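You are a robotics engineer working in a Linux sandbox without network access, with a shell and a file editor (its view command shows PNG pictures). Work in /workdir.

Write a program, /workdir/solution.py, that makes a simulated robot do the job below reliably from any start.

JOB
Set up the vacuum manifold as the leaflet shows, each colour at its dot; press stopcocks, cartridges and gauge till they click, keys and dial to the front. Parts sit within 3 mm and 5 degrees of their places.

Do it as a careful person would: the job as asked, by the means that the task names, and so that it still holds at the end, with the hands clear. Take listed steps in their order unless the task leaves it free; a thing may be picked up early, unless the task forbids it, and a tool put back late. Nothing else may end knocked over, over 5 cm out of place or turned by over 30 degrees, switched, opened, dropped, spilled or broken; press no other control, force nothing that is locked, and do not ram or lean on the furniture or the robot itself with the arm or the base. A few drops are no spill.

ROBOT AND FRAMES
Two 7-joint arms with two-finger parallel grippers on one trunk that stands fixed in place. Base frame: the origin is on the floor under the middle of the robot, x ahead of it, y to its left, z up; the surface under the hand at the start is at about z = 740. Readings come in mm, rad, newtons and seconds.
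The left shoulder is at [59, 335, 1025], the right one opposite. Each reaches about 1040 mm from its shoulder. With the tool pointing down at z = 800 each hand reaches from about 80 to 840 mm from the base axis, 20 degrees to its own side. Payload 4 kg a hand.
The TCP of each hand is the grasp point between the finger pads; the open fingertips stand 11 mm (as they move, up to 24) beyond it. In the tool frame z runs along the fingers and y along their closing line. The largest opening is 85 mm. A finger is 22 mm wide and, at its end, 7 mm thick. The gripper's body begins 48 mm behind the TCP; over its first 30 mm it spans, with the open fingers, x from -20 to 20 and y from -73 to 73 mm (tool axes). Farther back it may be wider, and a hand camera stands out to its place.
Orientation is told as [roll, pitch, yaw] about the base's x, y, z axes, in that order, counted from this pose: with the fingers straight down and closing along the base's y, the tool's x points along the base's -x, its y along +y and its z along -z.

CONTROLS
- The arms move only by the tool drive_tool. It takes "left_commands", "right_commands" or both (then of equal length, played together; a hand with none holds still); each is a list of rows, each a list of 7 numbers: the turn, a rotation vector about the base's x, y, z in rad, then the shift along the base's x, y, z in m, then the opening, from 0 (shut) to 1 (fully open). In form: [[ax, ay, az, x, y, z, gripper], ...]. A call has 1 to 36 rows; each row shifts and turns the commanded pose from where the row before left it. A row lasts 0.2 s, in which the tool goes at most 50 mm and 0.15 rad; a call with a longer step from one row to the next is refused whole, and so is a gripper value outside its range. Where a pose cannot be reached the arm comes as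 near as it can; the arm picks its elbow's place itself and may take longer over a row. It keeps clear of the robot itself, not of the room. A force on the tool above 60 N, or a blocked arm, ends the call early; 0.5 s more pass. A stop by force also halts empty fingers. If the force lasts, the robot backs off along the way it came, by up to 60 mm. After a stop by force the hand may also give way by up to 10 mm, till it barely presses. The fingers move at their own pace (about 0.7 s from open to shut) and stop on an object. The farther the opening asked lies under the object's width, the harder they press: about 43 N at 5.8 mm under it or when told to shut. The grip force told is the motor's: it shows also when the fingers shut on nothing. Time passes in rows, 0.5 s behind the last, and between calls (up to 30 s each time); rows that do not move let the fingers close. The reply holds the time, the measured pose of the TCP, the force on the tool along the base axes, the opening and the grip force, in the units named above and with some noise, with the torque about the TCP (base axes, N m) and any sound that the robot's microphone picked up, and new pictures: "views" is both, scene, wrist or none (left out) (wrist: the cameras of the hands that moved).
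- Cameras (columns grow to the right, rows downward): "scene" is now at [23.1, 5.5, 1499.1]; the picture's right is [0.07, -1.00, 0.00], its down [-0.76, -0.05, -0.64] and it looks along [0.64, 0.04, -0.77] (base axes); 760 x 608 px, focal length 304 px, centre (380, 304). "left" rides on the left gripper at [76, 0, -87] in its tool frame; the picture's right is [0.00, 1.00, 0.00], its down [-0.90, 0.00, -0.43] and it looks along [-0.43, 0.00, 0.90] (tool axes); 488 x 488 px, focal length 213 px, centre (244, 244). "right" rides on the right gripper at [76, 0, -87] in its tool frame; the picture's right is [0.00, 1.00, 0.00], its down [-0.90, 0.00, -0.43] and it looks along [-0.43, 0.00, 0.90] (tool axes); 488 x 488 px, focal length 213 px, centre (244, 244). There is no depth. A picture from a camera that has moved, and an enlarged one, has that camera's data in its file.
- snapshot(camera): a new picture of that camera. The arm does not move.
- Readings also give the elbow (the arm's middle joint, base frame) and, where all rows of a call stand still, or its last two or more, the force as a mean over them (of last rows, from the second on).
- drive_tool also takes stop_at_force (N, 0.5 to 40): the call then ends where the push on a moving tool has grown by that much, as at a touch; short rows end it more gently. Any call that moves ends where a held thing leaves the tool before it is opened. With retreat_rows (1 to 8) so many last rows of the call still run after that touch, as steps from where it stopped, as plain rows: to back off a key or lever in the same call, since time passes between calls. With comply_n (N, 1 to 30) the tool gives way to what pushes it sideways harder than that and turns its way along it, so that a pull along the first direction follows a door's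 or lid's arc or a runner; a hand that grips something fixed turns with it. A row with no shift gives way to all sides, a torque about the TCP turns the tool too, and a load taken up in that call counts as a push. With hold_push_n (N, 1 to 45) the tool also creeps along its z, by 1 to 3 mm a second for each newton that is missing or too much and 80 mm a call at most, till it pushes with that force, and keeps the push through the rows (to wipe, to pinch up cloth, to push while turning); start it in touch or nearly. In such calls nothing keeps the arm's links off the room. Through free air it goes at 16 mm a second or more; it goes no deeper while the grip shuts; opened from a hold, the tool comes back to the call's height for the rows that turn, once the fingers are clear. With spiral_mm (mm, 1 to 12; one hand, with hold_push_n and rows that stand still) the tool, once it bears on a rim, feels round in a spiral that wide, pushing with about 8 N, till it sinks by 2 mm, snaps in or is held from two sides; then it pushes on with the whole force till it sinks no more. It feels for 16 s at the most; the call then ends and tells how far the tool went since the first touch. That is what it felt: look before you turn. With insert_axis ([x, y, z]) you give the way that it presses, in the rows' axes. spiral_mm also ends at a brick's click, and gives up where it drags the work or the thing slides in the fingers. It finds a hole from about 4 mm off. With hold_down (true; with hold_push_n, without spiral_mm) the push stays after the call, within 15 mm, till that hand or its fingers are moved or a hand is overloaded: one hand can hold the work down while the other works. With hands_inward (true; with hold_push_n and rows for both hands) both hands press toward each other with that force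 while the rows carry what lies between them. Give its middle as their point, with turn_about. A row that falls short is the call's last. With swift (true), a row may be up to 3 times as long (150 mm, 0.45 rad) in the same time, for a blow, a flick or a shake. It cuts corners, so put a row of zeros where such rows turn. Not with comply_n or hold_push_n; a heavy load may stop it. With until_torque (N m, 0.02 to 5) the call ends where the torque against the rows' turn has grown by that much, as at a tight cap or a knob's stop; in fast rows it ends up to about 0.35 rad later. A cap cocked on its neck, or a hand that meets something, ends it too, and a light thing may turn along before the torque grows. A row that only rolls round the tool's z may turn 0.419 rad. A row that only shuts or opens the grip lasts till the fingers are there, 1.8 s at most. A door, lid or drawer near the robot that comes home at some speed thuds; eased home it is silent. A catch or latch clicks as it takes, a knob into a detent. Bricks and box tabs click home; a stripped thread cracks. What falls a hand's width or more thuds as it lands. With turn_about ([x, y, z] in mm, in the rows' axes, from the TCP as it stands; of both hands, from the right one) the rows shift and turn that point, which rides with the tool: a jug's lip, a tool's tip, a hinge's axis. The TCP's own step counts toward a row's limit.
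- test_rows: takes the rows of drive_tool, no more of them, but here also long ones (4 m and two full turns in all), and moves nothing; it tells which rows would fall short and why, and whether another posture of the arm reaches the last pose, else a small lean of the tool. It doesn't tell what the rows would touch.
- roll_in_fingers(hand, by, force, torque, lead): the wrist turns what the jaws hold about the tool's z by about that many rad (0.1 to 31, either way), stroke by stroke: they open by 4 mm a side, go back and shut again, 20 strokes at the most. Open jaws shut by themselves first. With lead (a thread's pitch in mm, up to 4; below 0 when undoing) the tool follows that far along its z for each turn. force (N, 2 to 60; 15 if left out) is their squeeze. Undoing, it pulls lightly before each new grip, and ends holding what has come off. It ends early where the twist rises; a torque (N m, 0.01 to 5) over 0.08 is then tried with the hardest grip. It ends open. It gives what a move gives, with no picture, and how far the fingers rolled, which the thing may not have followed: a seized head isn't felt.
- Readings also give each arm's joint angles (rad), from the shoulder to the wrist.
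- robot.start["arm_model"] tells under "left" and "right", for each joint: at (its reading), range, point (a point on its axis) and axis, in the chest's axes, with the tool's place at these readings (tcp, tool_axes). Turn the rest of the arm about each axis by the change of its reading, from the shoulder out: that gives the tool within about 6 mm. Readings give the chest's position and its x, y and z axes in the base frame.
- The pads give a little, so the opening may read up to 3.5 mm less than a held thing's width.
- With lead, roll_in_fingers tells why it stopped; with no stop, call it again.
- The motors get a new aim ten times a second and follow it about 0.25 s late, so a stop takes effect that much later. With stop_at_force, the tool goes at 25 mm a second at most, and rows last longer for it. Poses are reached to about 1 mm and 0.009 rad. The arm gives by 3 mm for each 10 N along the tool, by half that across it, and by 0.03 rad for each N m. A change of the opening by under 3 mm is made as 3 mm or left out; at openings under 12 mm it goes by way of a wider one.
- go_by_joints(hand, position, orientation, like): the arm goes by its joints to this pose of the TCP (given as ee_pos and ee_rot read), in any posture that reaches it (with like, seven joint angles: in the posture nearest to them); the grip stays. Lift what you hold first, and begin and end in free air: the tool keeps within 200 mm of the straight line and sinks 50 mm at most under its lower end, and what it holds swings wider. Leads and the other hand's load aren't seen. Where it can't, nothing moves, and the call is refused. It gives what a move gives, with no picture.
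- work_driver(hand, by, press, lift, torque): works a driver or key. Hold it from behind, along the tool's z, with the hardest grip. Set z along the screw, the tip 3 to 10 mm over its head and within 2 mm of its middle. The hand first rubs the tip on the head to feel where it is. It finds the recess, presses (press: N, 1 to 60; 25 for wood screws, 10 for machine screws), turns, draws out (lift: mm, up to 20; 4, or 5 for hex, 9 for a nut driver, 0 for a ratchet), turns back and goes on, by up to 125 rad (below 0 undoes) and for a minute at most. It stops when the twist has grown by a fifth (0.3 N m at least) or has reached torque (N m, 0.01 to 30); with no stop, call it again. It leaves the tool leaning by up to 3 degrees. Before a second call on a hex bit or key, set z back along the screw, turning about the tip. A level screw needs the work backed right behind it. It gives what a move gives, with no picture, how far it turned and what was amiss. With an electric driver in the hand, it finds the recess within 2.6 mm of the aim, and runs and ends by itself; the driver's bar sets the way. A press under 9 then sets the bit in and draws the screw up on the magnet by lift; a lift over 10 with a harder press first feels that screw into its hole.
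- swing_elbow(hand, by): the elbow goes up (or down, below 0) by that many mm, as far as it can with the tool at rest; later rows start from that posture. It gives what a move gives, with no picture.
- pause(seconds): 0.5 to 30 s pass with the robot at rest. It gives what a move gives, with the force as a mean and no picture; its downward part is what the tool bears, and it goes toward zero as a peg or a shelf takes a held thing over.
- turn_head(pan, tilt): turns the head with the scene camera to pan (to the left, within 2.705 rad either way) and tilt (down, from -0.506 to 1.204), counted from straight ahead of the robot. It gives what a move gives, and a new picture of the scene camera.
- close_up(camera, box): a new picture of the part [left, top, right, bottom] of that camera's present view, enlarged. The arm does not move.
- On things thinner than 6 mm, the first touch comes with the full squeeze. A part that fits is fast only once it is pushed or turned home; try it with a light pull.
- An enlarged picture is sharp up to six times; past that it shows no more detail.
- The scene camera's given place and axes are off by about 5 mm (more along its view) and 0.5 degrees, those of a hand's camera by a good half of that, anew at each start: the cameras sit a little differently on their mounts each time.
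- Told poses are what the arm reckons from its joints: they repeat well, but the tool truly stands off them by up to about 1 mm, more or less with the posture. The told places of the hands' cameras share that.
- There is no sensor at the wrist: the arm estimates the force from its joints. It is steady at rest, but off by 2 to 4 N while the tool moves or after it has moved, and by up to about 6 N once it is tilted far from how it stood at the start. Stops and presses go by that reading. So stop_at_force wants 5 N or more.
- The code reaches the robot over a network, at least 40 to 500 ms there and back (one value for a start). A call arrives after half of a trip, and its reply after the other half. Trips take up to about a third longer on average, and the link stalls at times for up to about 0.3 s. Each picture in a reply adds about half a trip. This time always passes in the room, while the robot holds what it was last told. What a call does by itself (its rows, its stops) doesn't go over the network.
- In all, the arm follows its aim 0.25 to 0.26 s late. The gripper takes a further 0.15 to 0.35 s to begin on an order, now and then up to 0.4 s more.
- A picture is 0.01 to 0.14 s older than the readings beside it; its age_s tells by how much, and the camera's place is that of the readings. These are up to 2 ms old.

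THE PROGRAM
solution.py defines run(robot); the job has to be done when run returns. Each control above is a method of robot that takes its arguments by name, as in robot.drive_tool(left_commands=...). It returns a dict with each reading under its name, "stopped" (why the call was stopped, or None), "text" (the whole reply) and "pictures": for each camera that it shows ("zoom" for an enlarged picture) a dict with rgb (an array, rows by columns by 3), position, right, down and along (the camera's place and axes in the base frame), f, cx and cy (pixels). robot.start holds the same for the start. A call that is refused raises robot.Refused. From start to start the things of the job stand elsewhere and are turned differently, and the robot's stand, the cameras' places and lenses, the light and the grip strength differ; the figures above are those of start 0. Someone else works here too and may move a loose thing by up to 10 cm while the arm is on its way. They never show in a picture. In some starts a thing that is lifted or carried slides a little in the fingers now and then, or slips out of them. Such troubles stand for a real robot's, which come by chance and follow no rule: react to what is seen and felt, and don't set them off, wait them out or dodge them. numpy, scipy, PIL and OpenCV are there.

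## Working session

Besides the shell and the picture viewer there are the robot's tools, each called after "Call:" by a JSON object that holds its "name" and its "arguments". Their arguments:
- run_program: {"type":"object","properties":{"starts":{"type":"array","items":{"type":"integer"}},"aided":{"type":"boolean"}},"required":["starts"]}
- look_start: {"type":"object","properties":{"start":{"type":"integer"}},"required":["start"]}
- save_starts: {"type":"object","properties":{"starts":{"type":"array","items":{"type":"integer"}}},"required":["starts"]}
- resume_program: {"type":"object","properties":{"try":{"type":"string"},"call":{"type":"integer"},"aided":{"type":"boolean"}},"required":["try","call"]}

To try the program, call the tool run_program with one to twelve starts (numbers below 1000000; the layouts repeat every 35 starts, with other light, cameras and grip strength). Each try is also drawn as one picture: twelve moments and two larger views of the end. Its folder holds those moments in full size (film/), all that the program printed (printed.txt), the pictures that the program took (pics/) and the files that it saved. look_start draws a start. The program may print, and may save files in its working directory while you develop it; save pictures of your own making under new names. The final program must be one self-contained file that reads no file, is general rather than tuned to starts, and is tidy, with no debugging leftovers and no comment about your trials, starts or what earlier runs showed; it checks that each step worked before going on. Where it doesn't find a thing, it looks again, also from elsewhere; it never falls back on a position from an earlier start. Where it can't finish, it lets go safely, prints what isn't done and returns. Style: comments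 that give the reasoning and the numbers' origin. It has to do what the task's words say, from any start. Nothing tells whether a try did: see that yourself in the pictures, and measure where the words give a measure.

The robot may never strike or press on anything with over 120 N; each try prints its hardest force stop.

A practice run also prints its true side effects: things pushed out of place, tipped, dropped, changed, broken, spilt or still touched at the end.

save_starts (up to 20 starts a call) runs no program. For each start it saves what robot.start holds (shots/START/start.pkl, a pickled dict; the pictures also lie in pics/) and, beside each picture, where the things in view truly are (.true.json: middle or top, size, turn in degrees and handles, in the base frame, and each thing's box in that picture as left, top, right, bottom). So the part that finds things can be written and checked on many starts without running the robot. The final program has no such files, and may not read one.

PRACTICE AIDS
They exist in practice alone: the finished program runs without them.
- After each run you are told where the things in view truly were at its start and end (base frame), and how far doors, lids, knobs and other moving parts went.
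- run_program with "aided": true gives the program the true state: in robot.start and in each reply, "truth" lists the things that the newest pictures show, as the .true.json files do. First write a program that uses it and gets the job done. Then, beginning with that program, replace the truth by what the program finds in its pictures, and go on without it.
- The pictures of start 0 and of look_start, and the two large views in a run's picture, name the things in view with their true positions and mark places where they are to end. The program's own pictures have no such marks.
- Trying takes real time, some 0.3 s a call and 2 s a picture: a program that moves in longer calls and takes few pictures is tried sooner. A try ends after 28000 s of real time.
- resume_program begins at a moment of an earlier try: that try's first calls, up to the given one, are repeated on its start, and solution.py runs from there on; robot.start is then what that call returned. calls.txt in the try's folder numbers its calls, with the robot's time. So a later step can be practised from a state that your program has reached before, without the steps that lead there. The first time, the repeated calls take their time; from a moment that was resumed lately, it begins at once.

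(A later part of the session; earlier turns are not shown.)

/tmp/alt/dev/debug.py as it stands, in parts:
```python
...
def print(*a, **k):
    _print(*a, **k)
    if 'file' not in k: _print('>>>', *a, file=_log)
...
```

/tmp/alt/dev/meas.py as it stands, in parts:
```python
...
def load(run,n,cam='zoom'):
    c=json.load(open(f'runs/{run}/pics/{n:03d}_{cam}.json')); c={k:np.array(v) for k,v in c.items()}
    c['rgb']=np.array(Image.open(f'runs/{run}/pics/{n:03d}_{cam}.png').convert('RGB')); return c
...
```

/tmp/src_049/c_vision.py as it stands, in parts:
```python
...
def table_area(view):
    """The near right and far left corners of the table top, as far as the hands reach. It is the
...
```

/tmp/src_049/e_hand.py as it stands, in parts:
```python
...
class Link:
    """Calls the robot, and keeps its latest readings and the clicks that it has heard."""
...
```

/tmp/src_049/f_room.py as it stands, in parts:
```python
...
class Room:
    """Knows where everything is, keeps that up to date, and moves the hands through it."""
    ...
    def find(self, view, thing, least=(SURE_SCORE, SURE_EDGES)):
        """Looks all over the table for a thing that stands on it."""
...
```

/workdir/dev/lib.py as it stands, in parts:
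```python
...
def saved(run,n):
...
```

View /tmp/m.png

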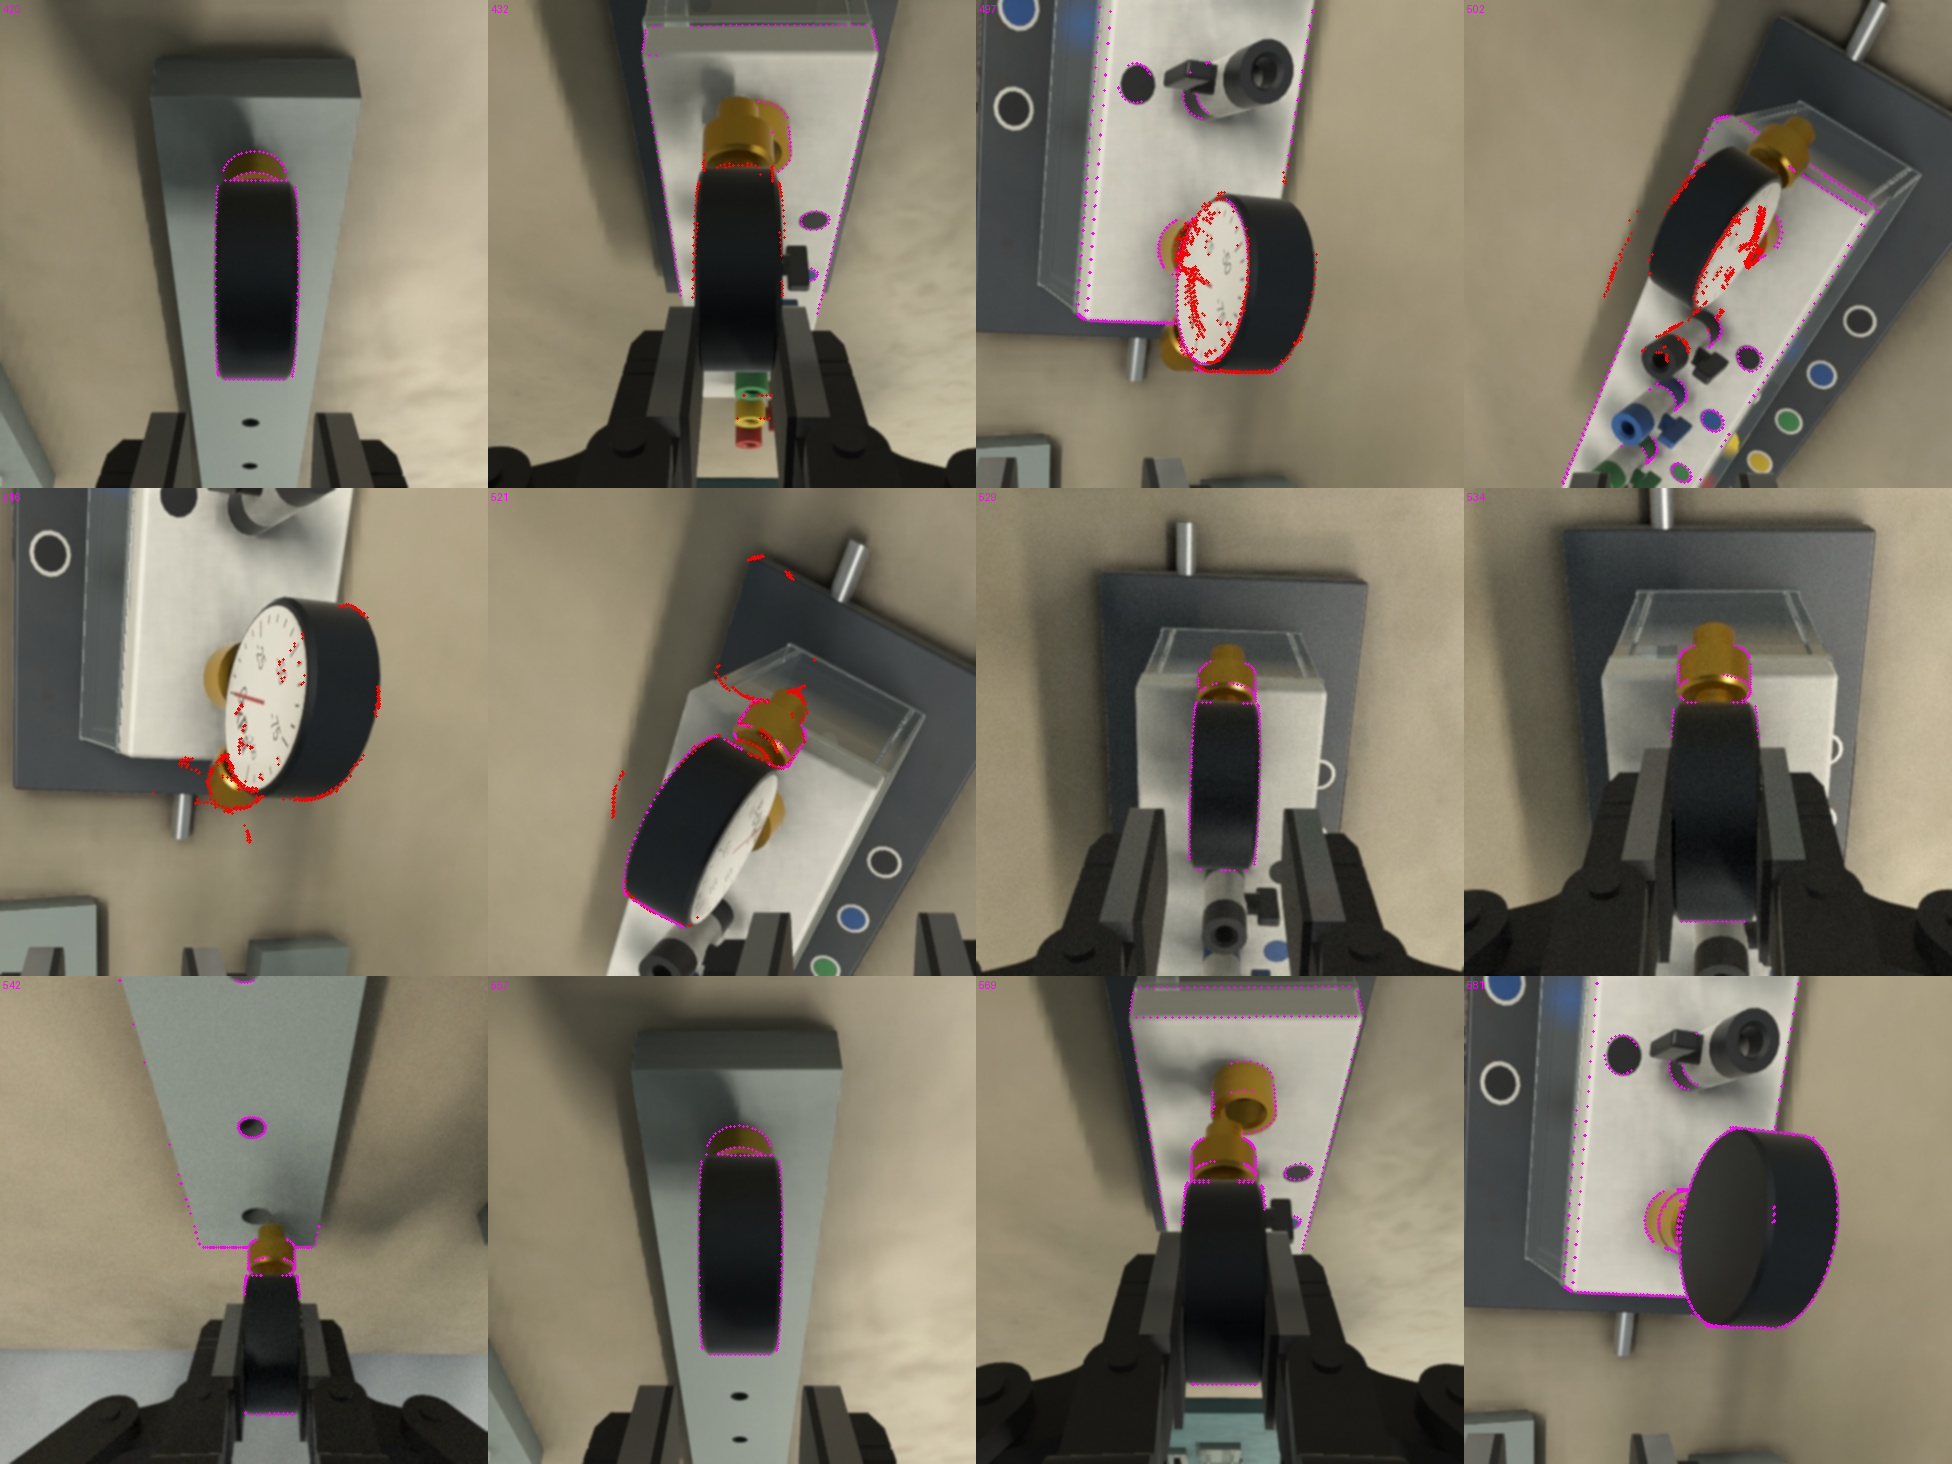

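```bash
cd /workdir; cat /tmp/fo.py; cat dev/lib.py; sed -n 1,64p src/b_models.py; sed -n 108,220p src/b_models.py
```

```text
import sys,re,glob,pickle; sys.path.insert(0,'/workdir/dev')
from lib import *
import collections
N=collections.Counter()
for d in sorted(sum((glob.glob(f'/workdir/runs/{r}*') for r in sys.argv[1:]),[])):
    L=open(d+'/log.txt').read().split('\n'); call=0; infeel=False; i=0
    while i<len(L):
        l=L[i]
        m=re.match(r'(\d+) (close_up|snapshot)',l)
        if m: call=int(m[1])
        if l.startswith('=='): infeel=l.startswith('== feel'); side=l.split()[2] if infeel else None
        ms=[re.match(r'   fit (.*?) q([\d.]+) d \[(.*?)\] \[(.*?)\].*err \[(.*?)\] yaw (\S+) tilt (\d+)/(\d+)',x) for x in L[i:i+3]]
        if infeel and len(ms)==3 and all(ms) and len({m[1] for m in ms})==1 and not ms[0][1].endswith(('base',)):
            name=ms[0][1]; q=[float(m[2]) for m in ms]; k=next(j for j in range(3) if q[j]>max(q)-0.1)
            dd=np.array(ms[k][3].split(),float); used=max(q)>(0.55 if norm(dd)<3 else 0.7)
            kind=name.split()[-1]; N[kind,k if used else -1]+=1
            te=[int(m[7]) for m in ms]; tt=int(ms[0][8])
            chosen=te[k] if used else te[0]
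            if (k>0 and used) or abs(chosen-tt)>=3:
                st=pickle.load(open(f'{d}/ov/{call:03d}.pkl','rb'))
                names=[t.name for t in saved.__globals__['Room'].__init__.__globals__.get('_names',[])] 
                if 'names0' not in globals(): names0=[t.name for t in saved(d.split('/')[-1],call)[1].things]
                at=st['things'][names0.index(name)][0]; eye=st['picture']['position']
                ang=np.degrees(np.arccos(unit(eye-carry(at,40*Z))@at[:3,2]))
                print(d[-11:],call,name,f'ang {ang:.0f} k{k if used else -1}',q,'tilt',te,'true',tt,'d',dd[:2],'err',[m[5].split()[:2] for m in (ms[0],ms[k])], 'BAD' if abs(chosen-tt)>=3 else '')
            i+=3; infeel=False; continue
        i+=1
print(sorted(N.items()))
import sys,glob
sys.path.insert(0,'/workdir/dev')
for f in sorted(glob.glob('/workdir/src/*.py')): exec(compile(open(f).read(),f,'exec'))
from PIL import Image
np.set_printoptions(precision=2,suppress=True,linewidth=200)
def toolpose(r,h): return pose(r[h+'_ee_pos'],Rotation.from_euler('xyz',r[h+'_ee_rot']).as_rotvec())@spin(np.pi,Y)
def handshape(r,h): w=r[h+'_grip_width']; return (fingers_shape(w)+wrist_shape(w)).moved(toolpose(r,h))
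LAB=RGB.copy(); LAB[PAINT['glass']]=(0,255,255); LAB[PAINT['grey']]=(150,150,200); LAB[PAINT['any']]=(255,0,255); LAB[PAINT['white']]=255; LAB[PAINT['black']]=0
def drawn(view,things,scale=1,others=None):
    im=cv2.resize(np.clip(view.rgb,0,255).astype(np.uint8),None,fx=scale,fy=scale,interpolation=cv2.INTER_CUBIC)
    for t in things:
        if not t.known: continue
        rest=union([view.blind]+[u.placed for u in things if u is not t and u.known])
        P=carry(t.at,edges(view,t,rest,3).points)
        for p in view.pixel(P): cv2.circle(im,tuple(np.round((p+.5)*scale-.5).astype(int)),1,(255,0,255),-1)
    return im
def sheet(ims,cols,out='/tmp/m.png'):
    h=max(i.shape[0] for i in ims); w=max(i.shape[1] for i in ims); M=np.zeros((h*-(-len(ims)//cols),w*cols,3),np.uint8)
    for k,i in enumerate(ims): M[k//cols*h:k//cols*h+i.shape[0],k%cols*w:k%cols*w+i.shape[1]]=i
    Image.fromarray(M).save(out)
def saved(run,n):
    "the view and the room as they were at call n of a run"
    import pickle
    d=pickle.load(open(sorted(glob.glob(f'/workdir/runs/{run}*/ov/{n:03d}.pkl'),key=len)[0],'rb'))
    class Rb: Refused=Exception; start=pickle.load(open('/workdir/shots/0/start.pkl','rb'))
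    room=Room(Link(Rb)); cam=Camera(3,.3); cam.mount,cam.gain=d['mount'],d['gain']
    for t,(at,h) in zip(room.things,d['things']): t.found=at is not None and at[2,3]>0; t.at=np.eye(4) if at is None else at; t.host=None if h is None else room.things[h]
    room.tools=d['tools']; room.table=d.get('table',np.array([(170,-540),(960,800.)])); room.by={t.name:t for t in room.things}
    return View(dict(d['picture'],rgb=cv2.imdecode(d['picture']['rgb'],1)),cam,Shape(*d['blind'])).balance(room.solids()),room

# -------------------------------------------------------------------- things
# All sizes were measured on the parts. Each part has its origin under its middle (or at its
# tip), z up, and its front (dots, key, dial) toward -y.

TABLE_Z = 740
COLOURS = ('red', 'yellow', 'green', 'blue', 'black')     # the leaflet's order, from the left
STATION = {colour: -88.2 + 34 * i for i, colour in enumerate(COLOURS)}
GAUGE_STATION = 90
RACK_TOP = 15.5
# The racks by their lengths: the holes for stopcocks and gauge, and those for cartridges.
SLOTS = {273: [*(-100.2 + 42 * np.arange(5)), 111.8], 242: -84.0 + 42 * np.arange(5)}
# How far a part goes into its seat: the height at which a miss stops it.
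ENTRY = {'vial': 18, 'chamber': 7, 'plate': 5, 'stopcock': 7, 'gauge': 8.5, 'cartridge': 7}
PUSH_FITS = {'stopcock': 1.2, 'gauge': 1.2, 'cartridge': 3.3}   # how proud each stands till it clicks
ROUND = ('vial', 'cartridge')
LEAFLET_LEAN = rad(25)


def base_shape():
    shapes = [box(both(135), both(55), (0, 14), 'slate'),
              box(both(107.5), both(23.5), (14, 21), 'black'),
              box((-104.3, 66), both(15), (21, 39), 'white'),
              box((135, 155), (16, 24), (3, 11), 'any')]
    for colour, x in STATION.items():
        shapes += [disc(9.2, 39, 'hole', x), disc(7.9, 14.3, 'white', x, -42),
                   disc(6, 14.4, colour, x, -42)]
    return union(shapes)


def chamber_shape():
    # The rim shows about three times as strongly as a wall, so it counts as two more panes.
    return union(wall for zs in ((0, 70), (69.8, 70), (69.8, 70)) for side in (1, -1) for wall in (
        box(both(113), (24 * side, 29 * side), zs, 'glass'),
        box((108 * side, 113 * side), both(24), zs, 'glass')))


def plate_shape():
    shapes = [box(both(113), both(29), (5, 17), 'white'), box(both(107), both(23), (0, 5), 'any'),
              rod(8.6, (17, 28), 'brass', GAUGE_STATION), disc(6, 28, 'any', GAUGE_STATION)]
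    for colour, x in STATION.items():
        shapes += [rod(6.5, (17, 26), colour, x), disc(4.5, 26, 'any', x),
                   disc(4.8, 17.2, colour, x, -20.6)]
    return union(shapes)


def vial_shape(colour):
    # The thick round glass scatters what is behind it, so it looks frosted.
    return union([rod(9, (0, 28.1), 'frost'), rod(9.07, (28.1, 46.1), colour), rod(9, (46.1, 52.3), 'frost')])


def stopcock_shape(colour):
    return union([rod(2.9, (0, 7.7), 'any'), rod(6.8, (7.7, 23.6), 'white'),
                  rod(6.8, (23.6, 32.5), colour), disc(4.5, 32.5, 'any'),
                  box(both(2), (-16.8, -10.1), (9.9, 25.3), colour),
                  rod(3.3, (6, 10.1), colour).moved(pose(17.3 * Z, np.pi / 2 * X))])


def cartridge_shape(colour):
    return union([rod(2.9, (0, 8.4), 'any'), rod(7.9, (8.4, 24.2), 'white'), rod(7.7, (24.2, 37.1), 'frost'),
                  rod(7.85, (37.1, 53.1), colour), rod(7.7, (53.1, 59.5), 'frost'),
                  rod(10.45, (59.5, 62.5), colour), disc(6, 62.5, 'frost')])


class Thing:
    """Something in the room. While it is not `found`, `at` is where it was last."""

    def __init__(self, kind, shape, colour=None, at=None):
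        self.kind, self.shape, self.colour = kind, shape, colour
        self.name = f'{colour} {kind}' if colour else kind
        self.found, self.at = at is not None, np.eye(4) if at is None else at
        self.host = None        # what it stands in, if it is not loose
        self.home = None        # the rack's slot that it came from

    def copy(self, shape=None):
        """A stand-in to try poses with."""
        other = Thing(self.kind, shape or self.shape, self.colour, self.at)
        other.host = self.host
        return other

    @property
    def known(self):
        return self.found and (self.host is None or self.host.known)

    @property
    def seen(self):
        """Whether it has been found before."""
        return self.at[2, 3] > 0

    @property
    def small(self):
        return self.size < 100

    @property
    def fallen(self):
        return tilt(self.at) > rad(30)

    @property
    def placed(self):
        return self.shape.moved(self.at)

    @property
    def middle(self):
        corners = self.shape.corners().reshape(-1, 3)
        return carry(self.at, (corners.min(0) + corners.max(0)) / 2)

    @property
    def size(self):
        return np.ptp(self.shape.corners().reshape(-1, 3), axis=0).max()

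    @property
    def height(self):
        return self.shape.corners()[..., 2].max()

    @property
    def root(self):
        return self.host.root if self.host else self

    def stances(self, tilt_, step):
        """Ways to come to rest at this tilt, turned so that its ends are 2 `step` mm apart from one
        to the next. The middle is over the origin, and the lowest point level with it or sunk."""
        headings = circle(int(np.pi / 2 * self.size / step))
        rolls = circle(1 if self.kind in ROUND or tilt_ % np.pi == 0 else 4)
        poses = (spin(headings)[:, None] @ spin(tilt_, Y) @ spin(rolls)).reshape(-1, 4, 4)
        corners = carry(poses, self.shape.corners().reshape(-1, 3))
        poses = pose(-np.c_[(corners.min(1) + corners.max(1))[:, :2] / 2, corners[..., 2].min(1)]) @ poses
        return np.vstack([raised(poses, -depth) for depth in self.depths(tilt_ == 0)])

    def depths(self, upright):
        """How far it may be sunk into what it rests on: a tip stands only in a hole."""
        if not upright or not self.small:
            return [0]
        return [ENTRY[self.kind]] + [0] * (self.kind not in PUSH_FITS)

    def rests_on(self, other):
        return self is other or (self.host is not None and self.host.rests_on(other))


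class Seat:
    """A place for a part: a pose in a host's frame, or on the table if there is no host.
    `turns` is the number of equally good ways round."""

    def __init__(self, host, local, turns=1, clicks=False):
        self.host, self.local, self.turns, self.clicks = host, local, turns, clicks

    @property
    def at(self):
        return self.host.at @ self.local if self.host else self.local

    @property
    def frame(self):
        """What the seat is measured by: its host, unless that is small or of glass."""
        return self.host.host if self.host and self.host.kind in ('chamber', 'stopcock') else self.host

    @property
    def poses(self):
        return self.at @ spin(circle(self.turns))

    def nearest(self, at):
        """The way round that is closest to this pose."""
        return min(self.poses, key=lambda goal: norm(rotvec(inv(goal) @ at)))
```

```bash
cd /workdir; cat > /tmp/mem.py <<'E'
import sys; sys.path.insert(0,'/workdir/dev')
from lib import *
import os,time,pickle,re,resource,tracemalloc
print('import',resource.getrusage(0).ru_maxrss/1e3)
class Rb: Refused=Exception; start=pickle.load(open('/workdir/shots/0/start.pkl','rb'))
tracemalloc.start()
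def pk(s): print(s,[round(x/1e6) for x in tracemalloc.get_traced_memory()],resource.getrusage(0).ru_maxrss/1e3); tracemalloc.reset_peak()
v,old=saved('049_start113',44); room=Room(Link(Rb)); room.table=old.table; pk('view'); print(v.size)
table_area(v); pk('table')
for t in (room.base,room.plate,room.leaflet,room.vials[0]): room.find(v,t); pk(t.name)
E
python3 /tmp/mem.py
cat > /tmp/fq.py <<'E'
import sys,re,glob,collections,numpy as np
Q=collections.defaultdict(list)
for d in sorted(sum((glob.glob(f'/workdir/runs/{r}*') for r in sys.argv[1:]),[])):
    L=open(d+'/log.txt').read().split('\n'); call=0; infeel=False; i=0
    while i<len(L):
        l=L[i]
        m=re.match(r'(\d+) (close_up|snapshot)',l)
        if m: call=int(m[1])
        if l.startswith('=='): infeel=l.startswith('== feel')
        ms=[re.match(r'   fit (.*?) q([\d.]+) d ',x) for x in L[i:i+3]]
        if infeel and len(ms)==3 and all(ms) and len({m[1] for m in ms})==1 and not ms[0][1].endswith(('base',)):
            Q[ms[0][1].split()[-1]].append((max(float(m[2]) for m in ms),d.split('/')[-1],call)); i+=3; infeel=False; continue
        i+=1
for k,v in Q.items():
    v.sort(); print(k,len(v),np.percentile([x[0] for x in v],[1,5,25,50]).round(2)); print('   ',[x for x in v[:9]])
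E
python3 /tmp/fq.py 044 045 046 047 048 049
```

```text
import 97.692
view [84, 218] 320.992
[2280 1216]
table [84, 91] 320.992
base [84, 309] 431.92
plate [84, 287] 431.92
leaflet [84, 175] 431.92
red vial [84, 215] 431.92
vial 285 [0.71 0.76 0.83 0.87]
    [(0.62, '048_start89', 84), (0.67, '044_start45', 107), (0.69, '047_start48', 56), (0.71, '049_start109', 66), (0.73, '044_start43', 161), (0.73, '045_start45', 128), (0.74, '044_start37', 169), (0.74, '046_start47', 105), (0.74, '047_start50', 112)]
plate 69 [0.42 0.74 0.84 0.88]
    [(0.34, '045_start7', 249), (0.46, '045_start7', 232), (0.58, '044_start9', 258), (0.72, '049_start112', 240), (0.77, '048_start88', 216), (0.78, '048_start87', 217), (0.81, '047_start79', 204), (0.81, '048_start88', 224), (0.81, '049_start123', 201)]
stopcock 411 [0.56 0.62 0.73 0.79]
    [(0.48, '048_start83', 381), (0.53, '045_start44', 342), (0.53, '046_start48', 358), (0.54, '046_start50', 359), (0.56, '046_start52', 319), (0.56, '049_start123', 284), (0.57, '048_start86', 297), (0.58, '044_start45', 412), (0.58, '045_start44', 255)]
gauge 70 [0.3  0.46 0.61 0.67]
    [(0.2, '049_start123', 457), (0.35, '049_start123', 432), (0.41, '049_start123', 451), (0.42, '047_start48', 396), (0.51, '045_start7', 504), (0.55, '046_start48', 553), (0.55, '047_start70', 431), (0.55, '048_start83', 434), (0.56, '046_start77', 419)]
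cartridge 321 [0.45 0.49 0.55 0.59]
    [(0.42, '044_start43', 521), (0.43, '047_start73', 716), (0.44, '045_start41', 522), (0.45, '044_start37', 455), (0.45, '045_start35', 556), (0.46, '044_start36', 477), (0.47, '044_start45', 681), (0.47, '045_start39', 520), (0.47, '045_start40', 462)]
```

```bash
cd /workdir; cat src/d_plan.py; sed -n '/^class Hand/,$p' src/e_hand.py
```

```text
# ------------------------------------------------------------------ planning

DOWN = spin(np.pi, Y)                       # the tool with its fingers down, closing along y
UPPER_ARM, FOREARM, WRIST_TO_TCP = 421, 314, 310        # from the robot's arm model
LENS = (76.3, 0, -86.7)                     # the hand's camera in the tool's frame


def wrist_of(tools):
    return origin(tools) - WRIST_TO_TCP * tools[..., :3, 2]


def posture(shoulder, tools):
    """For an arm with its elbow up: the wrist as seen from the shoulder, and the last three
    joints' roll (0 with the hand bent downward), bend and twist (0 with the camera outward)."""
    wrist = wrist_of(tools) - shoulder
    stretch, way = norm(wrist)[..., None], unit(wrist)
    cosine = np.clip((FOREARM ** 2 + stretch ** 2 - UPPER_ARM ** 2) / (2 * FOREARM * stretch), -1, 1)
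    forearm = way * cosine - unit(Z - way * way[..., 2:]) * np.sqrt(1 - cosine ** 2)
    x, y, z = (dot(forearm, tools[..., :3, i]) for i in range(3))
    aside, fingers = unit(np.cross(Z, way)), tools[..., :3, 2]
    roll = np.arctan2(dot(fingers, aside), dot(fingers, np.cross(aside, forearm)))
    return wrist, roll, np.arccos(np.clip(z, -1, 1)), np.arctan2(y, x)


def strain(shoulder, tools):
    """A cost that is 0 in easy postures and infinite past the limits of fine control: an arm
    all but straight, a wrist over the shoulder, near the trunk or about to flip over, a joint at
    its end."""
    wrist, roll, bend, twist = posture(shoulder, tools)
    excess = np.maximum(0, [(value - easy) / (limit - easy) for value, easy, limit in (
        (norm(wrist), 640, 715), (norm(wrist[..., :2]), 400, 320), (wrist[..., 0], 280, 180),
        (abs(roll), 1.1, 1.5), (bend, 0.7, 0.45), (bend, 1.6, 1.9), (abs(twist), rad(90), rad(145)),
        (tilt(tools @ DOWN), 0, rad(61)))])
    return np.where(excess.max(0) > 1, np.inf, 2 * (excess ** 2).sum(0))


def between(shoulder, start, end):
    """Poses on a way that swings the wrist round the shoulder, and that turns the last joint
    the way it can go, which need not be the shorter one."""
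    ends = np.array([start, end])
    wrist, _, _, twist = posture(shoulder, ends)
    bearing = np.arctan2(wrist[:, 1], wrist[:, 0])
    local = spin(-bearing) @ attitude(ends)
    lean = unit(np.cross(-Z, local[:, :3, 2])) * tilt(local @ DOWN)[:, None]
    yaw = heading(pose(turn=-lean) @ local)
    values = np.c_[bearing, norm(wrist[:, :2]), origin(ends)[:, 2], twist + wrapped(yaw - twist), lean]
    count = 2 + int(max(norm(origin(end) - origin(start)) / 35, abs(np.diff(values[:, 3]))[0] / 0.1,
                        norm(rotvec(inv(start) @ end)) / 0.1))
    bearing, radius, height, yaw, *lean = np.linspace(*values, count).T
    turns = spin(bearing) @ pose(turn=np.transpose(lean)) @ spin(yaw) @ spin(np.pi, X)
    spots = (shoulder + radius[:, None] * spin(bearing)[:, :3, 0] + WRIST_TO_TCP * turns[:, :3, 2])
    return pose(np.c_[spots[:, :2], height]) @ turns


def pinches(width, bearings, leans, depth):
    """Tool poses that pinch the z axis, with the fingertips' lowest corner at height 0.
    A leaning pad is set so that the axis enters it within `depth` of that height."""
    side = np.where(leans < 0, -1.0, 1.0)[:, None]
    aside = np.minimum(11 * np.cos(leans), depth / np.maximum(np.tan(abs(leans)), 1e-6))[:, None]
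    corner = -11 * side * X + finger_reach(width) * Z
    tools = pose(side * aside * X) @ spin(leans, Y) @ DOWN @ pose(-corner)
    return (spin(bearings)[:, None] @ tools).reshape(-1, 4, 4)


ACROSS, ALONG, ANY_WAY = rad([0, 180]), rad([90, 270]), circle(24)
LEANS = rad(np.arange(-52.5, 53, 7.5))
# `spot` is where the fingertips end, in the part's frame: as deep as leaves them clear of its
# seat. `widths` are the opening when holding and when coming or going. In a grip that is not
# `firm` the part swings when it is pushed.
Grip = namedtuple('Grip', 'spot widths bearings cost leans depth firm', defaults=(0, LEANS, 2, True))
GRIPS = {
    'vial': [Grip((0, 0, 28), (18, 26), ANY_WAY), Grip((0, 0, 38), (18, 26), ANY_WAY, 1)],
    'chamber': [Grip((x, 0, 45), (58, 66), ACROSS, abs(x) / 15) for x in (0, -20, 20, -40, 40)],
    'plate': [Grip((x, 0, 6.8), (58, 66), ACROSS, abs(x) / 15) for x in (0, -20, 20, -40, 40)] + [
        Grip((STATION['blue'], 0, 18.8), (13, 21), ANY_WAY, 4)],
    # The key is too narrow to bear a pad. The fingers go beside it, and open only so far as
    # the next station leaves room; else they take the collar above it.
    'stopcock': [Grip((0, 0, 12), (13.6, 18.5), ALONG),
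                 Grip((0, 0, 25.8), (13.6, 21), ANY_WAY, 1, depth=0.5, firm=False)],
    'gauge': [Grip((0, 0, 32), (16, 24), ACROSS), Grip((0, 0, 33), (44, 52), ALONG, 2)],
    # From a lean of 30 degrees on, the pads pass under the flange and hold the barrel along
    # 20 mm; else they meet the flange alone.
    'cartridge': [Grip((0, 0, 15), (15, 27), ANY_WAY, 0, LEANS[abs(LEANS) > rad(29)], 5.5),
                  Grip((0, 0, 22), (15, 27), ANY_WAY, 0.5, LEANS[abs(LEANS) > rad(44)], 5.5),
                  Grip((0, 0, 45), (20.8, 28), ANY_WAY, firm=False)]}
# Tool poses in a part's frame, with the grip and the cost of each.
Options = namedtuple('Options', 'tools grips costs')


def spread(grips):
    """All the tool poses that these grips allow."""
    groups = [pose(g.spot) @ pinches(g.widths[0], g.bearings, g.leans, g.depth) for g in grips]
    grips = [grip for grip, group in zip(grips, groups) for _ in group]
    return Options(np.concatenate(groups), grips, np.array([grip.cost for grip in grips], float))


def poor_sight(kind, tools):
    """A cost on grasps in which the camera doesn't see the part's foot, or a stopcock's key."""
    _, behind, above = unit(carry(tools, [LENS])[:, 0]).T
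    # The gauge's case hides its foot up to 35 degrees off its axis. The collar hides a third of
    # the key from 25 degrees behind it, and all of it from 45.
    need = {'gauge': 38, 'plate': 0, 'chamber': 0}.get(kind, 25)
    return (np.clip((rad(need) - np.arccos(above)) / rad(12), 0, 1.5)
            + np.clip((np.arcsin(behind) - rad(25)) / rad(6), 0, 4) * (kind == 'stopcock'))


@lru_cache
def upright_grasps(kind):
    tools, grips, costs = spread(GRIPS[kind])
    return Options(tools, grips, costs + poor_sight(kind, tools))


def for_pushing(options):
    """The options with a cost on weak grips that outweighs a stopover."""
    return options._replace(costs=options.costs + [11 * (not grip.firm) for grip in options.grips])


def pokes(thing):
    """Ways to press on a part's top: flat with shut fingers, or else with the edge of the
    fingertips, held 6 mm apart so that they bear on the rim and not in the bore."""
    top = (0, 0, thing.height)
    return spread([Grip(top, (0, 0), ANY_WAY, 0, rad([0]), 1),
                   Grip(top, (6, 6), ANY_WAY, 2, rad([-30, -15, 15, 30]), 0)])


def level_frame(kind, at):
    """A fallen part's frame turned so that x runs to its top and y is level; for the gauge, as
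    level as a pair of its sides can be."""
    roll = np.arctan2(-at[2, 1], -at[2, 0])
    return spin(np.round(roll / rad(90)) * rad(90) if kind == 'gauge' else roll) @ spin(rad(-90), Y)


def lying_grips(length, radius, corners, middles, widths):
    """Grips in a level frame; the fingertips end 2 mm over what the part lies on, or else 3.5.
    A hand can't lean by more than 60 degrees, so one that is to stand a part up slants by about
    45 and holds it with a corner of the pads. Upright fingers can only move it to a better place:
    by its sides or, next to a wall, by its two ends."""
    slants = rad([-52.5, -45, -37.5, 37.5, 45, 52.5])
    ways = ([(x, 0, widths, ACROSS, slants, i / 2) for i, x in enumerate(corners)]
            + [(x, 0, own or widths, ACROSS, rad([0]), i) for i, (x, own) in enumerate(middles)]
            + [(length / 2, y, (length, length + 8), ALONG, rad([0]), 2 + abs(y) / 7) for y in (0, -7, 7)])
    return [Grip((x, y, gap - radius), widths, bearings, cost + gap - 2, leans, 0.01, False)
            for x, y, widths, bearings, leans, cost in ways for gap in (2, 3.5)]


BY_TIP = (-4.5, (5.8, 14))
LYING = {'vial': lying_grips(52.3, 9, (40, 46), ((26, None), (5, None), (47, None)), (18, 26)),
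         'stopcock': lying_grips(32.5, 6.8, (28.5, 30, 31.5), ((17, None), (37, None), BY_TIP), (13.6, 21)),
         'cartridge': lying_grips(62.5, 9, (36, 26), ((30, None), (8, None), (62, (20.8, 28))), (15, 27)),
         'gauge': lying_grips(65.6, 8, (43.6,), ((43.6, None),), (44, 52)),
         'gauge on its rim': lying_grips(65.6, 12, (43.6,), ((43.6, None),), (16, 24))}


def grasps(thing, at):
    """The ways to take a part that stands or lies at this pose."""
    if tilt(at) < rad(30) or not thing.small:
        return upright_grasps(thing.kind)
    frame = level_frame(thing.kind, at)
    on_rim = thing.kind == 'gauge' and abs(frame[1, 1]) > 0.5
    tools, grips, costs = spread(LYING['gauge on its rim' if on_rim else thing.kind])
    tools = frame @ tools
    if thing.kind == 'stopcock':        # the fingers have to come down past the key
        key = (thing.shape[-2:].skin(2) - np.arange(0, 30, 2)[:, None, None] * at[2, :3]).reshape(-1, 3)
        for i, (tool, grip) in enumerate(zip(tools, grips)):
            if union(map(fingers_shape, grip.widths)).moved(tool).distance(key).min() < 0.8:
                costs[i] = np.inf
    return Options(tools, grips, costs + poor_sight(thing.kind, tools))


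@lru_cache
def hand_skin(*widths):
    """Points on the fingers and on the rest of the hand, at all these openings."""
    return (np.vstack([fingers_shape(width).skin(4) for width in widths]),
            wrist_shape(max(widths)).skin(13))


class Heights:
    """Maps of how high things stand, each grown sideways by a margin. A hand that is above them
    can also come and go straight down and up."""

    MARGINS = (2, 4, 8, 15, 25)
    CORNER, SIZE = np.array([100, -700]), np.array([1100, 1600])

    def __init__(self, shape, leaflet, table):
        # Till the leaflet has been seen, the hands keep to the near half of the table.
        fence = leaflet.at if leaflet.seen else pose((*table.mean(0), TABLE_Z), rad(-90) * Z)
        self.to_leaflet, self.side = inv(fence), table[0, 1]
        self.maps = {m: np.full(self.SIZE[::-1], TABLE_Z, np.float32) for m in self.MARGINS}
        # A solid whose top slopes is drawn in terraces: each reaches out to the next corners down.
        terraces = []
        for corners in shape.corners():
            tops = np.unique(corners[:, 2].round())[::-1]
            for top, below in zip(tops, tops[1:] if len(tops) > 1 else tops):
                terraces.append((min(top + 0.5, corners[:, 2].max()), corners[corners[:, 2] > below - 0.6]))
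        for top, corners in sorted(terraces, key=lambda terrace: terrace[0]):
            hull = cv2.convexHull(np.rint((corners[:, :2] - self.CORNER) * 16).astype(np.int32))
            for margin, heights in self.maps.items():
                cv2.fillConvexPoly(heights, hull, top, shift=4)
                cv2.polylines(heights, [hull], True, top, 2 * margin - 1, shift=4)

    def ground(self, points, margin=2):
        cell = np.clip(np.rint(points[..., :2] - self.CORNER), 0, self.SIZE - 1).astype(int)
        return self.maps[margin][cell[..., 1], cell[..., 0]]

    def lift(self, points, margin):
        """How far these points have to rise to be above everything."""
        # The leaflet's slope is carried on sideways, 80 mm farther back, to fence off the wall
        # and what stands along it.
        x, y, _ = np.moveaxis(carry(self.to_leaflet, points), -1, 0)
        slope = TABLE_Z + (y + margin + 5 - 80 * (abs(x) > 216 + margin)) / np.tan(LEAFLET_LEAN)
        return (np.maximum(self.ground(points, margin), slope) - points[..., 2]).max(-1)

    def crowding(self, tool, widths):
        """A cost for how close the hand comes to other things while it shuts or opens."""
        fingers, wrist = (carry(tool, skin) for skin in hand_skin(*widths))
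        # A second wall stands just past the table's right edge. And on its way the hand can't climb
        # over something as tall as the other arm, so it needs more room beside that.
        if wrist[:, 1].min() < self.side or self.lift(wrist, 25) > 150:
            return np.inf
        for near, far, cost in zip(self.MARGINS, self.MARGINS[1:], (np.inf, 3, 1.2, 0.4)):
            if self.lift(fingers, near) > -1.2 or self.lift(wrist, far) > -5:
                return cost
        return 0


Plan = namedtuple('Plan', 'cost hand grasp grip goal')


def best_plan(hand, heights, start, goals, options, penalty=0):
    """The cheapest grasp and goal to take a part from `start` (None if it is in the hand).
    Crowding is slow to work out, so it is added in the order of the other costs."""
    tools, grips, costs = options
    total = costs + strain(hand.shoulder, goals[:, None] @ tools) + np.reshape(penalty, (-1, 1))
    if start is not None:
        total += strain(hand.shoulder, start @ tools)
    best, known = Plan(np.inf, hand, None, None, None), {}
    for g, t in zip(*np.unravel_index(np.argsort(total, axis=None), total.shape)):
        cost = total[g, t]
        if cost >= best.cost:
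            break
        for at in (start, goals[g]):
            if at is not None and cost < best.cost:
                tool = at @ tools[t]
                key = (tool.round(2) + 0.0).tobytes(), grips[t].widths
                if key not in known:
                    known[key] = heights.crowding(tool, grips[t].widths)
                cost += known[key]
        if cost < best.cost:
            best = Plan(cost, hand, tools[t], grips[t], g)
    return best
class Hand:
    FULL_WIDTH = 85
    GIVE = 0.7          # mm that the arm yields for each newton, as measured pressing down

    def __init__(self, link, side):
        self.link, self.side = link, side
        self.sign = 1 if side == 'left' else -1
        self.shoulder = np.array([59, 335 * self.sign, 1025])
        self.camera, self.bias, self.pictures = Camera(shift=3, turn=0.35), np.zeros(3), 0
        self.lens = View(link.readings['pictures'][side], self.camera, None)
        self.eye = inv(self.at) @ self.lens.told
        self.opening = self.FULL_WIDTH
        self.handicap = 0       # a cost on its use, which grows each time that it fails to get somewhere
        # The thing held, its pose in the tool's frame, and the kind of grip.
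        self.load = self.hold = self.style = None
        # Out of the other hand's way, out of the head's view, and short of the side wall.
        spot, yaw = ((380, 560, 1000), 215) if side == 'left' else ((420, -330, 1000), 180)
        self.rest = pose(spot, rad(yaw) * Z) @ DOWN

    def reading(self, name):
        return np.array(self.link.readings[f'{self.side}_{name}'], float)

    @property
    def at(self):
        turn = Rotation.from_euler('xyz', self.reading('ee_rot')).as_rotvec()
        return pose(self.reading('ee_pos') + self.bias, turn) @ DOWN

    @property
    def width(self):
        return float(self.reading('grip_width'))

    @property
    def force(self):
        return self.reading('contact_force')

    @property
    def rolls(self):
        """Whether the fingers hold a stopcock's or port's round stem, which they don't square."""
        return self.width < 14.5

    @property
    def resting(self):
        return norm(origin(self.at) - origin(self.rest)) < 20

    @property
    def flipped(self):
        """Whether the wrist has gone over to its mirrored posture, which the planning doesn't know."""
        roll, bend = self.reading('joint angles')[4:6]
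        return bend < 0 or abs(roll) > 2

    @property
    def shape(self):
        return fingers_shape(self.width) + wrist_shape(self.width)

    def rows(self, poses, step=45):
        """Rows that lead through these poses, by at most `step` mm and 0.14 rad a row."""
        rows = []
        for a, b in zip(poses, poses[1:]):
            turn, shift = rotvec(b @ inv(a)), origin(b) - origin(a)
            count = int(max(norm(shift) / step, norm(turn) / 0.14)) + 1
            rows += [[*(turn / count), *(shift / count / 1000), self.opening / self.FULL_WIDTH]] * count
        return rows

    def drive(self, rows, **options):
        """Plays the rows; tells why they were cut short, if they were."""
        stopped = None
        while rows and not stopped:
            commands = {f'{self.side}_commands': np.array(rows[:36]).tolist()}
            stopped = self.link('drive_tool', views='none', **commands, **options)['stopped']
            rows = rows[36:]
        if self.load:
            self.load.at = self.at @ self.hold
            if self.width < self.style.widths[0] / 3 or 'left the tool' in (stopped or ''):
                self.lose()
        return stopped

    def lose(self):
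        """Gives up a load that has slipped. The fingers may have caught it again by an edge; that
        hold won't last, so it is then set down on the spot."""
        thing, self.load = self.load, None
        thing.found = False
        self.grip(0)
        if self.width > 0.5:
            height = self.at[2, 3]
            self.shift(min(TABLE_Z + 25 - height, 0) * Z, 5, stop_at_force=8)
            self.grip(self.width + 12)
            self.shift((height - self.at[2, 3]) * Z, 10)
        raise Trouble(f'the {thing.name} slipped out of the fingers')

    def fail(self, why):
        self.handicap += 3
        raise Trouble(f'the {self.side} hand {why}')

    def take(self, thing, grip):
        self.load, self.hold, self.style = thing, inv(self.at) @ thing.at, grip
        thing.host = None

    def shift(self, by, step=45, **options):
        return self.drive(self.rows([np.eye(4), pose(by)], step), **options)

    def settle(self, goal, tries=3):
        """Closes in on a pose nearby. The motors' aims come in steps of 1 mm and 0.5 degrees,
        so half of that is as near as it is sure to get."""
        for _ in range(tries):
            miss = origin(goal) - origin(self.at)
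            if max(*abs(miss[:2]), abs(miss[2]) / 2) < 0.55 and norm(rotvec(goal @ inv(self.at))) < 0.01:
                return
            if self.drive(self.rows([self.at, goal], 20)):
                self.fail('was stopped')
        if norm(origin(goal) - origin(self.at)) > 2.5:
            self.fail('does not get there')

    def grip(self, opening):
        self.opening = min(opening, self.FULL_WIDTH)
        self.shift((0, 0, 0))

    def sink(self, height):
        """Goes down till it bears with 8 N on something that is expected at about this height.
        The stop makes the arm give way, so that it is left with no load, sideways or down."""
        way = pose(np.outer([self.at[2, 3], min(self.at[2, 3], height + 10), height - 12], Z))
        if not self.drive(self.rows(way[:2], 5) + self.rows(way[1:], 2), stop_at_force=8):
            self.shift((self.at[2, 3] - height + 12) * Z, 8)

    def unload(self, free):
        """Backs off till the push is gone; `free` is the force read before the touch."""
        for _ in range(4):
            push = (self.force - free)[2]
            if push < 3:
                return
            self.shift(0.9 * self.GIVE * push * Z, 8)

    def wiggle(self, radius, rise=-12):
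        """Goes twice round a small circle, lifted or else bearing down with 9 N, and eases off."""
        turn = np.arange(17) * np.pi / 4
        way = np.c_[radius * np.cos(turn), radius * np.sin(turn), rise * np.minimum(turn / np.pi, 1)]
        aim = origin(self.at) + way[-1] * Z
        if self.drive(self.rows(pose([0 * Z, *way, way[-1] * Z]))):
            aim = origin(self.at)
        self.shift((origin(self.at) - aim) * Z, 8)

    def press(self, free, most, lowest, over):
        """Pushes down by about 4 N at a time till something clicks, the push is at its most,
        or the hand is under the height `lowest`; then backs off. Past the first 5 N, which give
        the fingertips a hold, it pushes harder only when it is `over` that point."""
        clicks, aim = self.link.clicks, origin(self.at)
        for _ in range(25):
            push, at = self.force - free, origin(self.at)
            if self.link.clicks > clicks or push[2] > most or at[2] < lowest:
                break
            # The arm swerves under load, which shows as a side force or as a drift; both are
            # steered against, to keep the push straight.
            miss = (over - at)[:2]
            step = np.append(0.15 * push[:2] + 0.6 * miss * (push[2] > 5 or norm(miss) < 2),
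                             -3 * (push[2] < 5 or norm(miss) < 2))
            aim = origin(self.at) if self.shift(step, 3) else aim + step
        self.shift(origin(self.at) - aim, 8)
        self.unload(free)

    def unwind(self):
        """Brings the wrist's joints to the middle of their ranges, high over the table."""
        self.shift(max(1000 - self.at[2, 3], 0) * Z)
        bearing = np.arctan2(*(origin(self.at) - self.shoulder)[1::-1])
        spot = self.shoulder + spin(bearing)[:3, :3] @ (480, 0, -25)
        self.link('go_by_joints', hand=self.side, position=spot.tolist(),
                  orientation=[0, 0, float(wrapped(bearing + np.pi))],
                  like=[float(-self.sign * bearing), 0.5, 0, 1.5, 0, 1.2, 0])

    def cross(self, rows, edge):
        """Plays the rows of a long move with the elbow kept up, which the planning counts on, and
        off the wall past the table's right `edge`. Tells why they were cut short, if they were."""
        stopped = None
        while rows and not stopped:
            # The elbow goes sideways by up to 300 mm for each rad that a leaning hand turns, and
            # follows the hand by 0.6 of its way. The arm is about 70 mm thick there.
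            steps = np.array(rows)
            drift = np.cumsum(300 * norm(steps[:, :3]) + 600 * np.maximum(-steps[:, 4], 0))
            count = 1 + np.searchsorted(drift, max(self.reading('elbow')[1] - edge - 70, 40))
            stopped, rows = self.drive(rows[:count]), rows[count:]
            way, elbow = unit(wrist_of(self.at) - self.shoulder), self.reading('elbow') - self.shoulder
            aside = unit(elbow - way * (elbow @ way)) @ unit(np.cross(way, Z))
            if not -0.35 < aside < (0.35 if self.reading('elbow')[1] > edge + 130 else 0.07):
                self.link('swing_elbow', hand=self.side, by=150)
        return stopped

    def picture(self, points=None):
        """The whole view, or the square that holds these points, enlarged up to three times."""
        if points is None:
            picture = self.link('snapshot', camera=self.side)['pictures'][self.side]
        else:
            self.lens.told = self.at @ self.eye
            q, full = self.lens.pixel(points), self.lens.size.min()
            side = int(np.clip(np.ptp(q, axis=0).max(), full / 3, full))
            corner = np.clip((q.min(0) + q.max(0) - side) / 2, 0, full - side).astype(int)
            frame = [*corner.tolist(), *(corner + side).tolist()]
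            picture = self.link('close_up', camera=self.side, box=frame)['pictures']['zoom']
        # The tool's told place is steadily a millimetre or so off its camera's. That would count
        # twice where a part is turned round on its way, so the mean of it is added to the readings.
        self.pictures += 1
        self.bias += (picture['position'] - carry(self.at, LENS)) / self.pictures
        return picture
```

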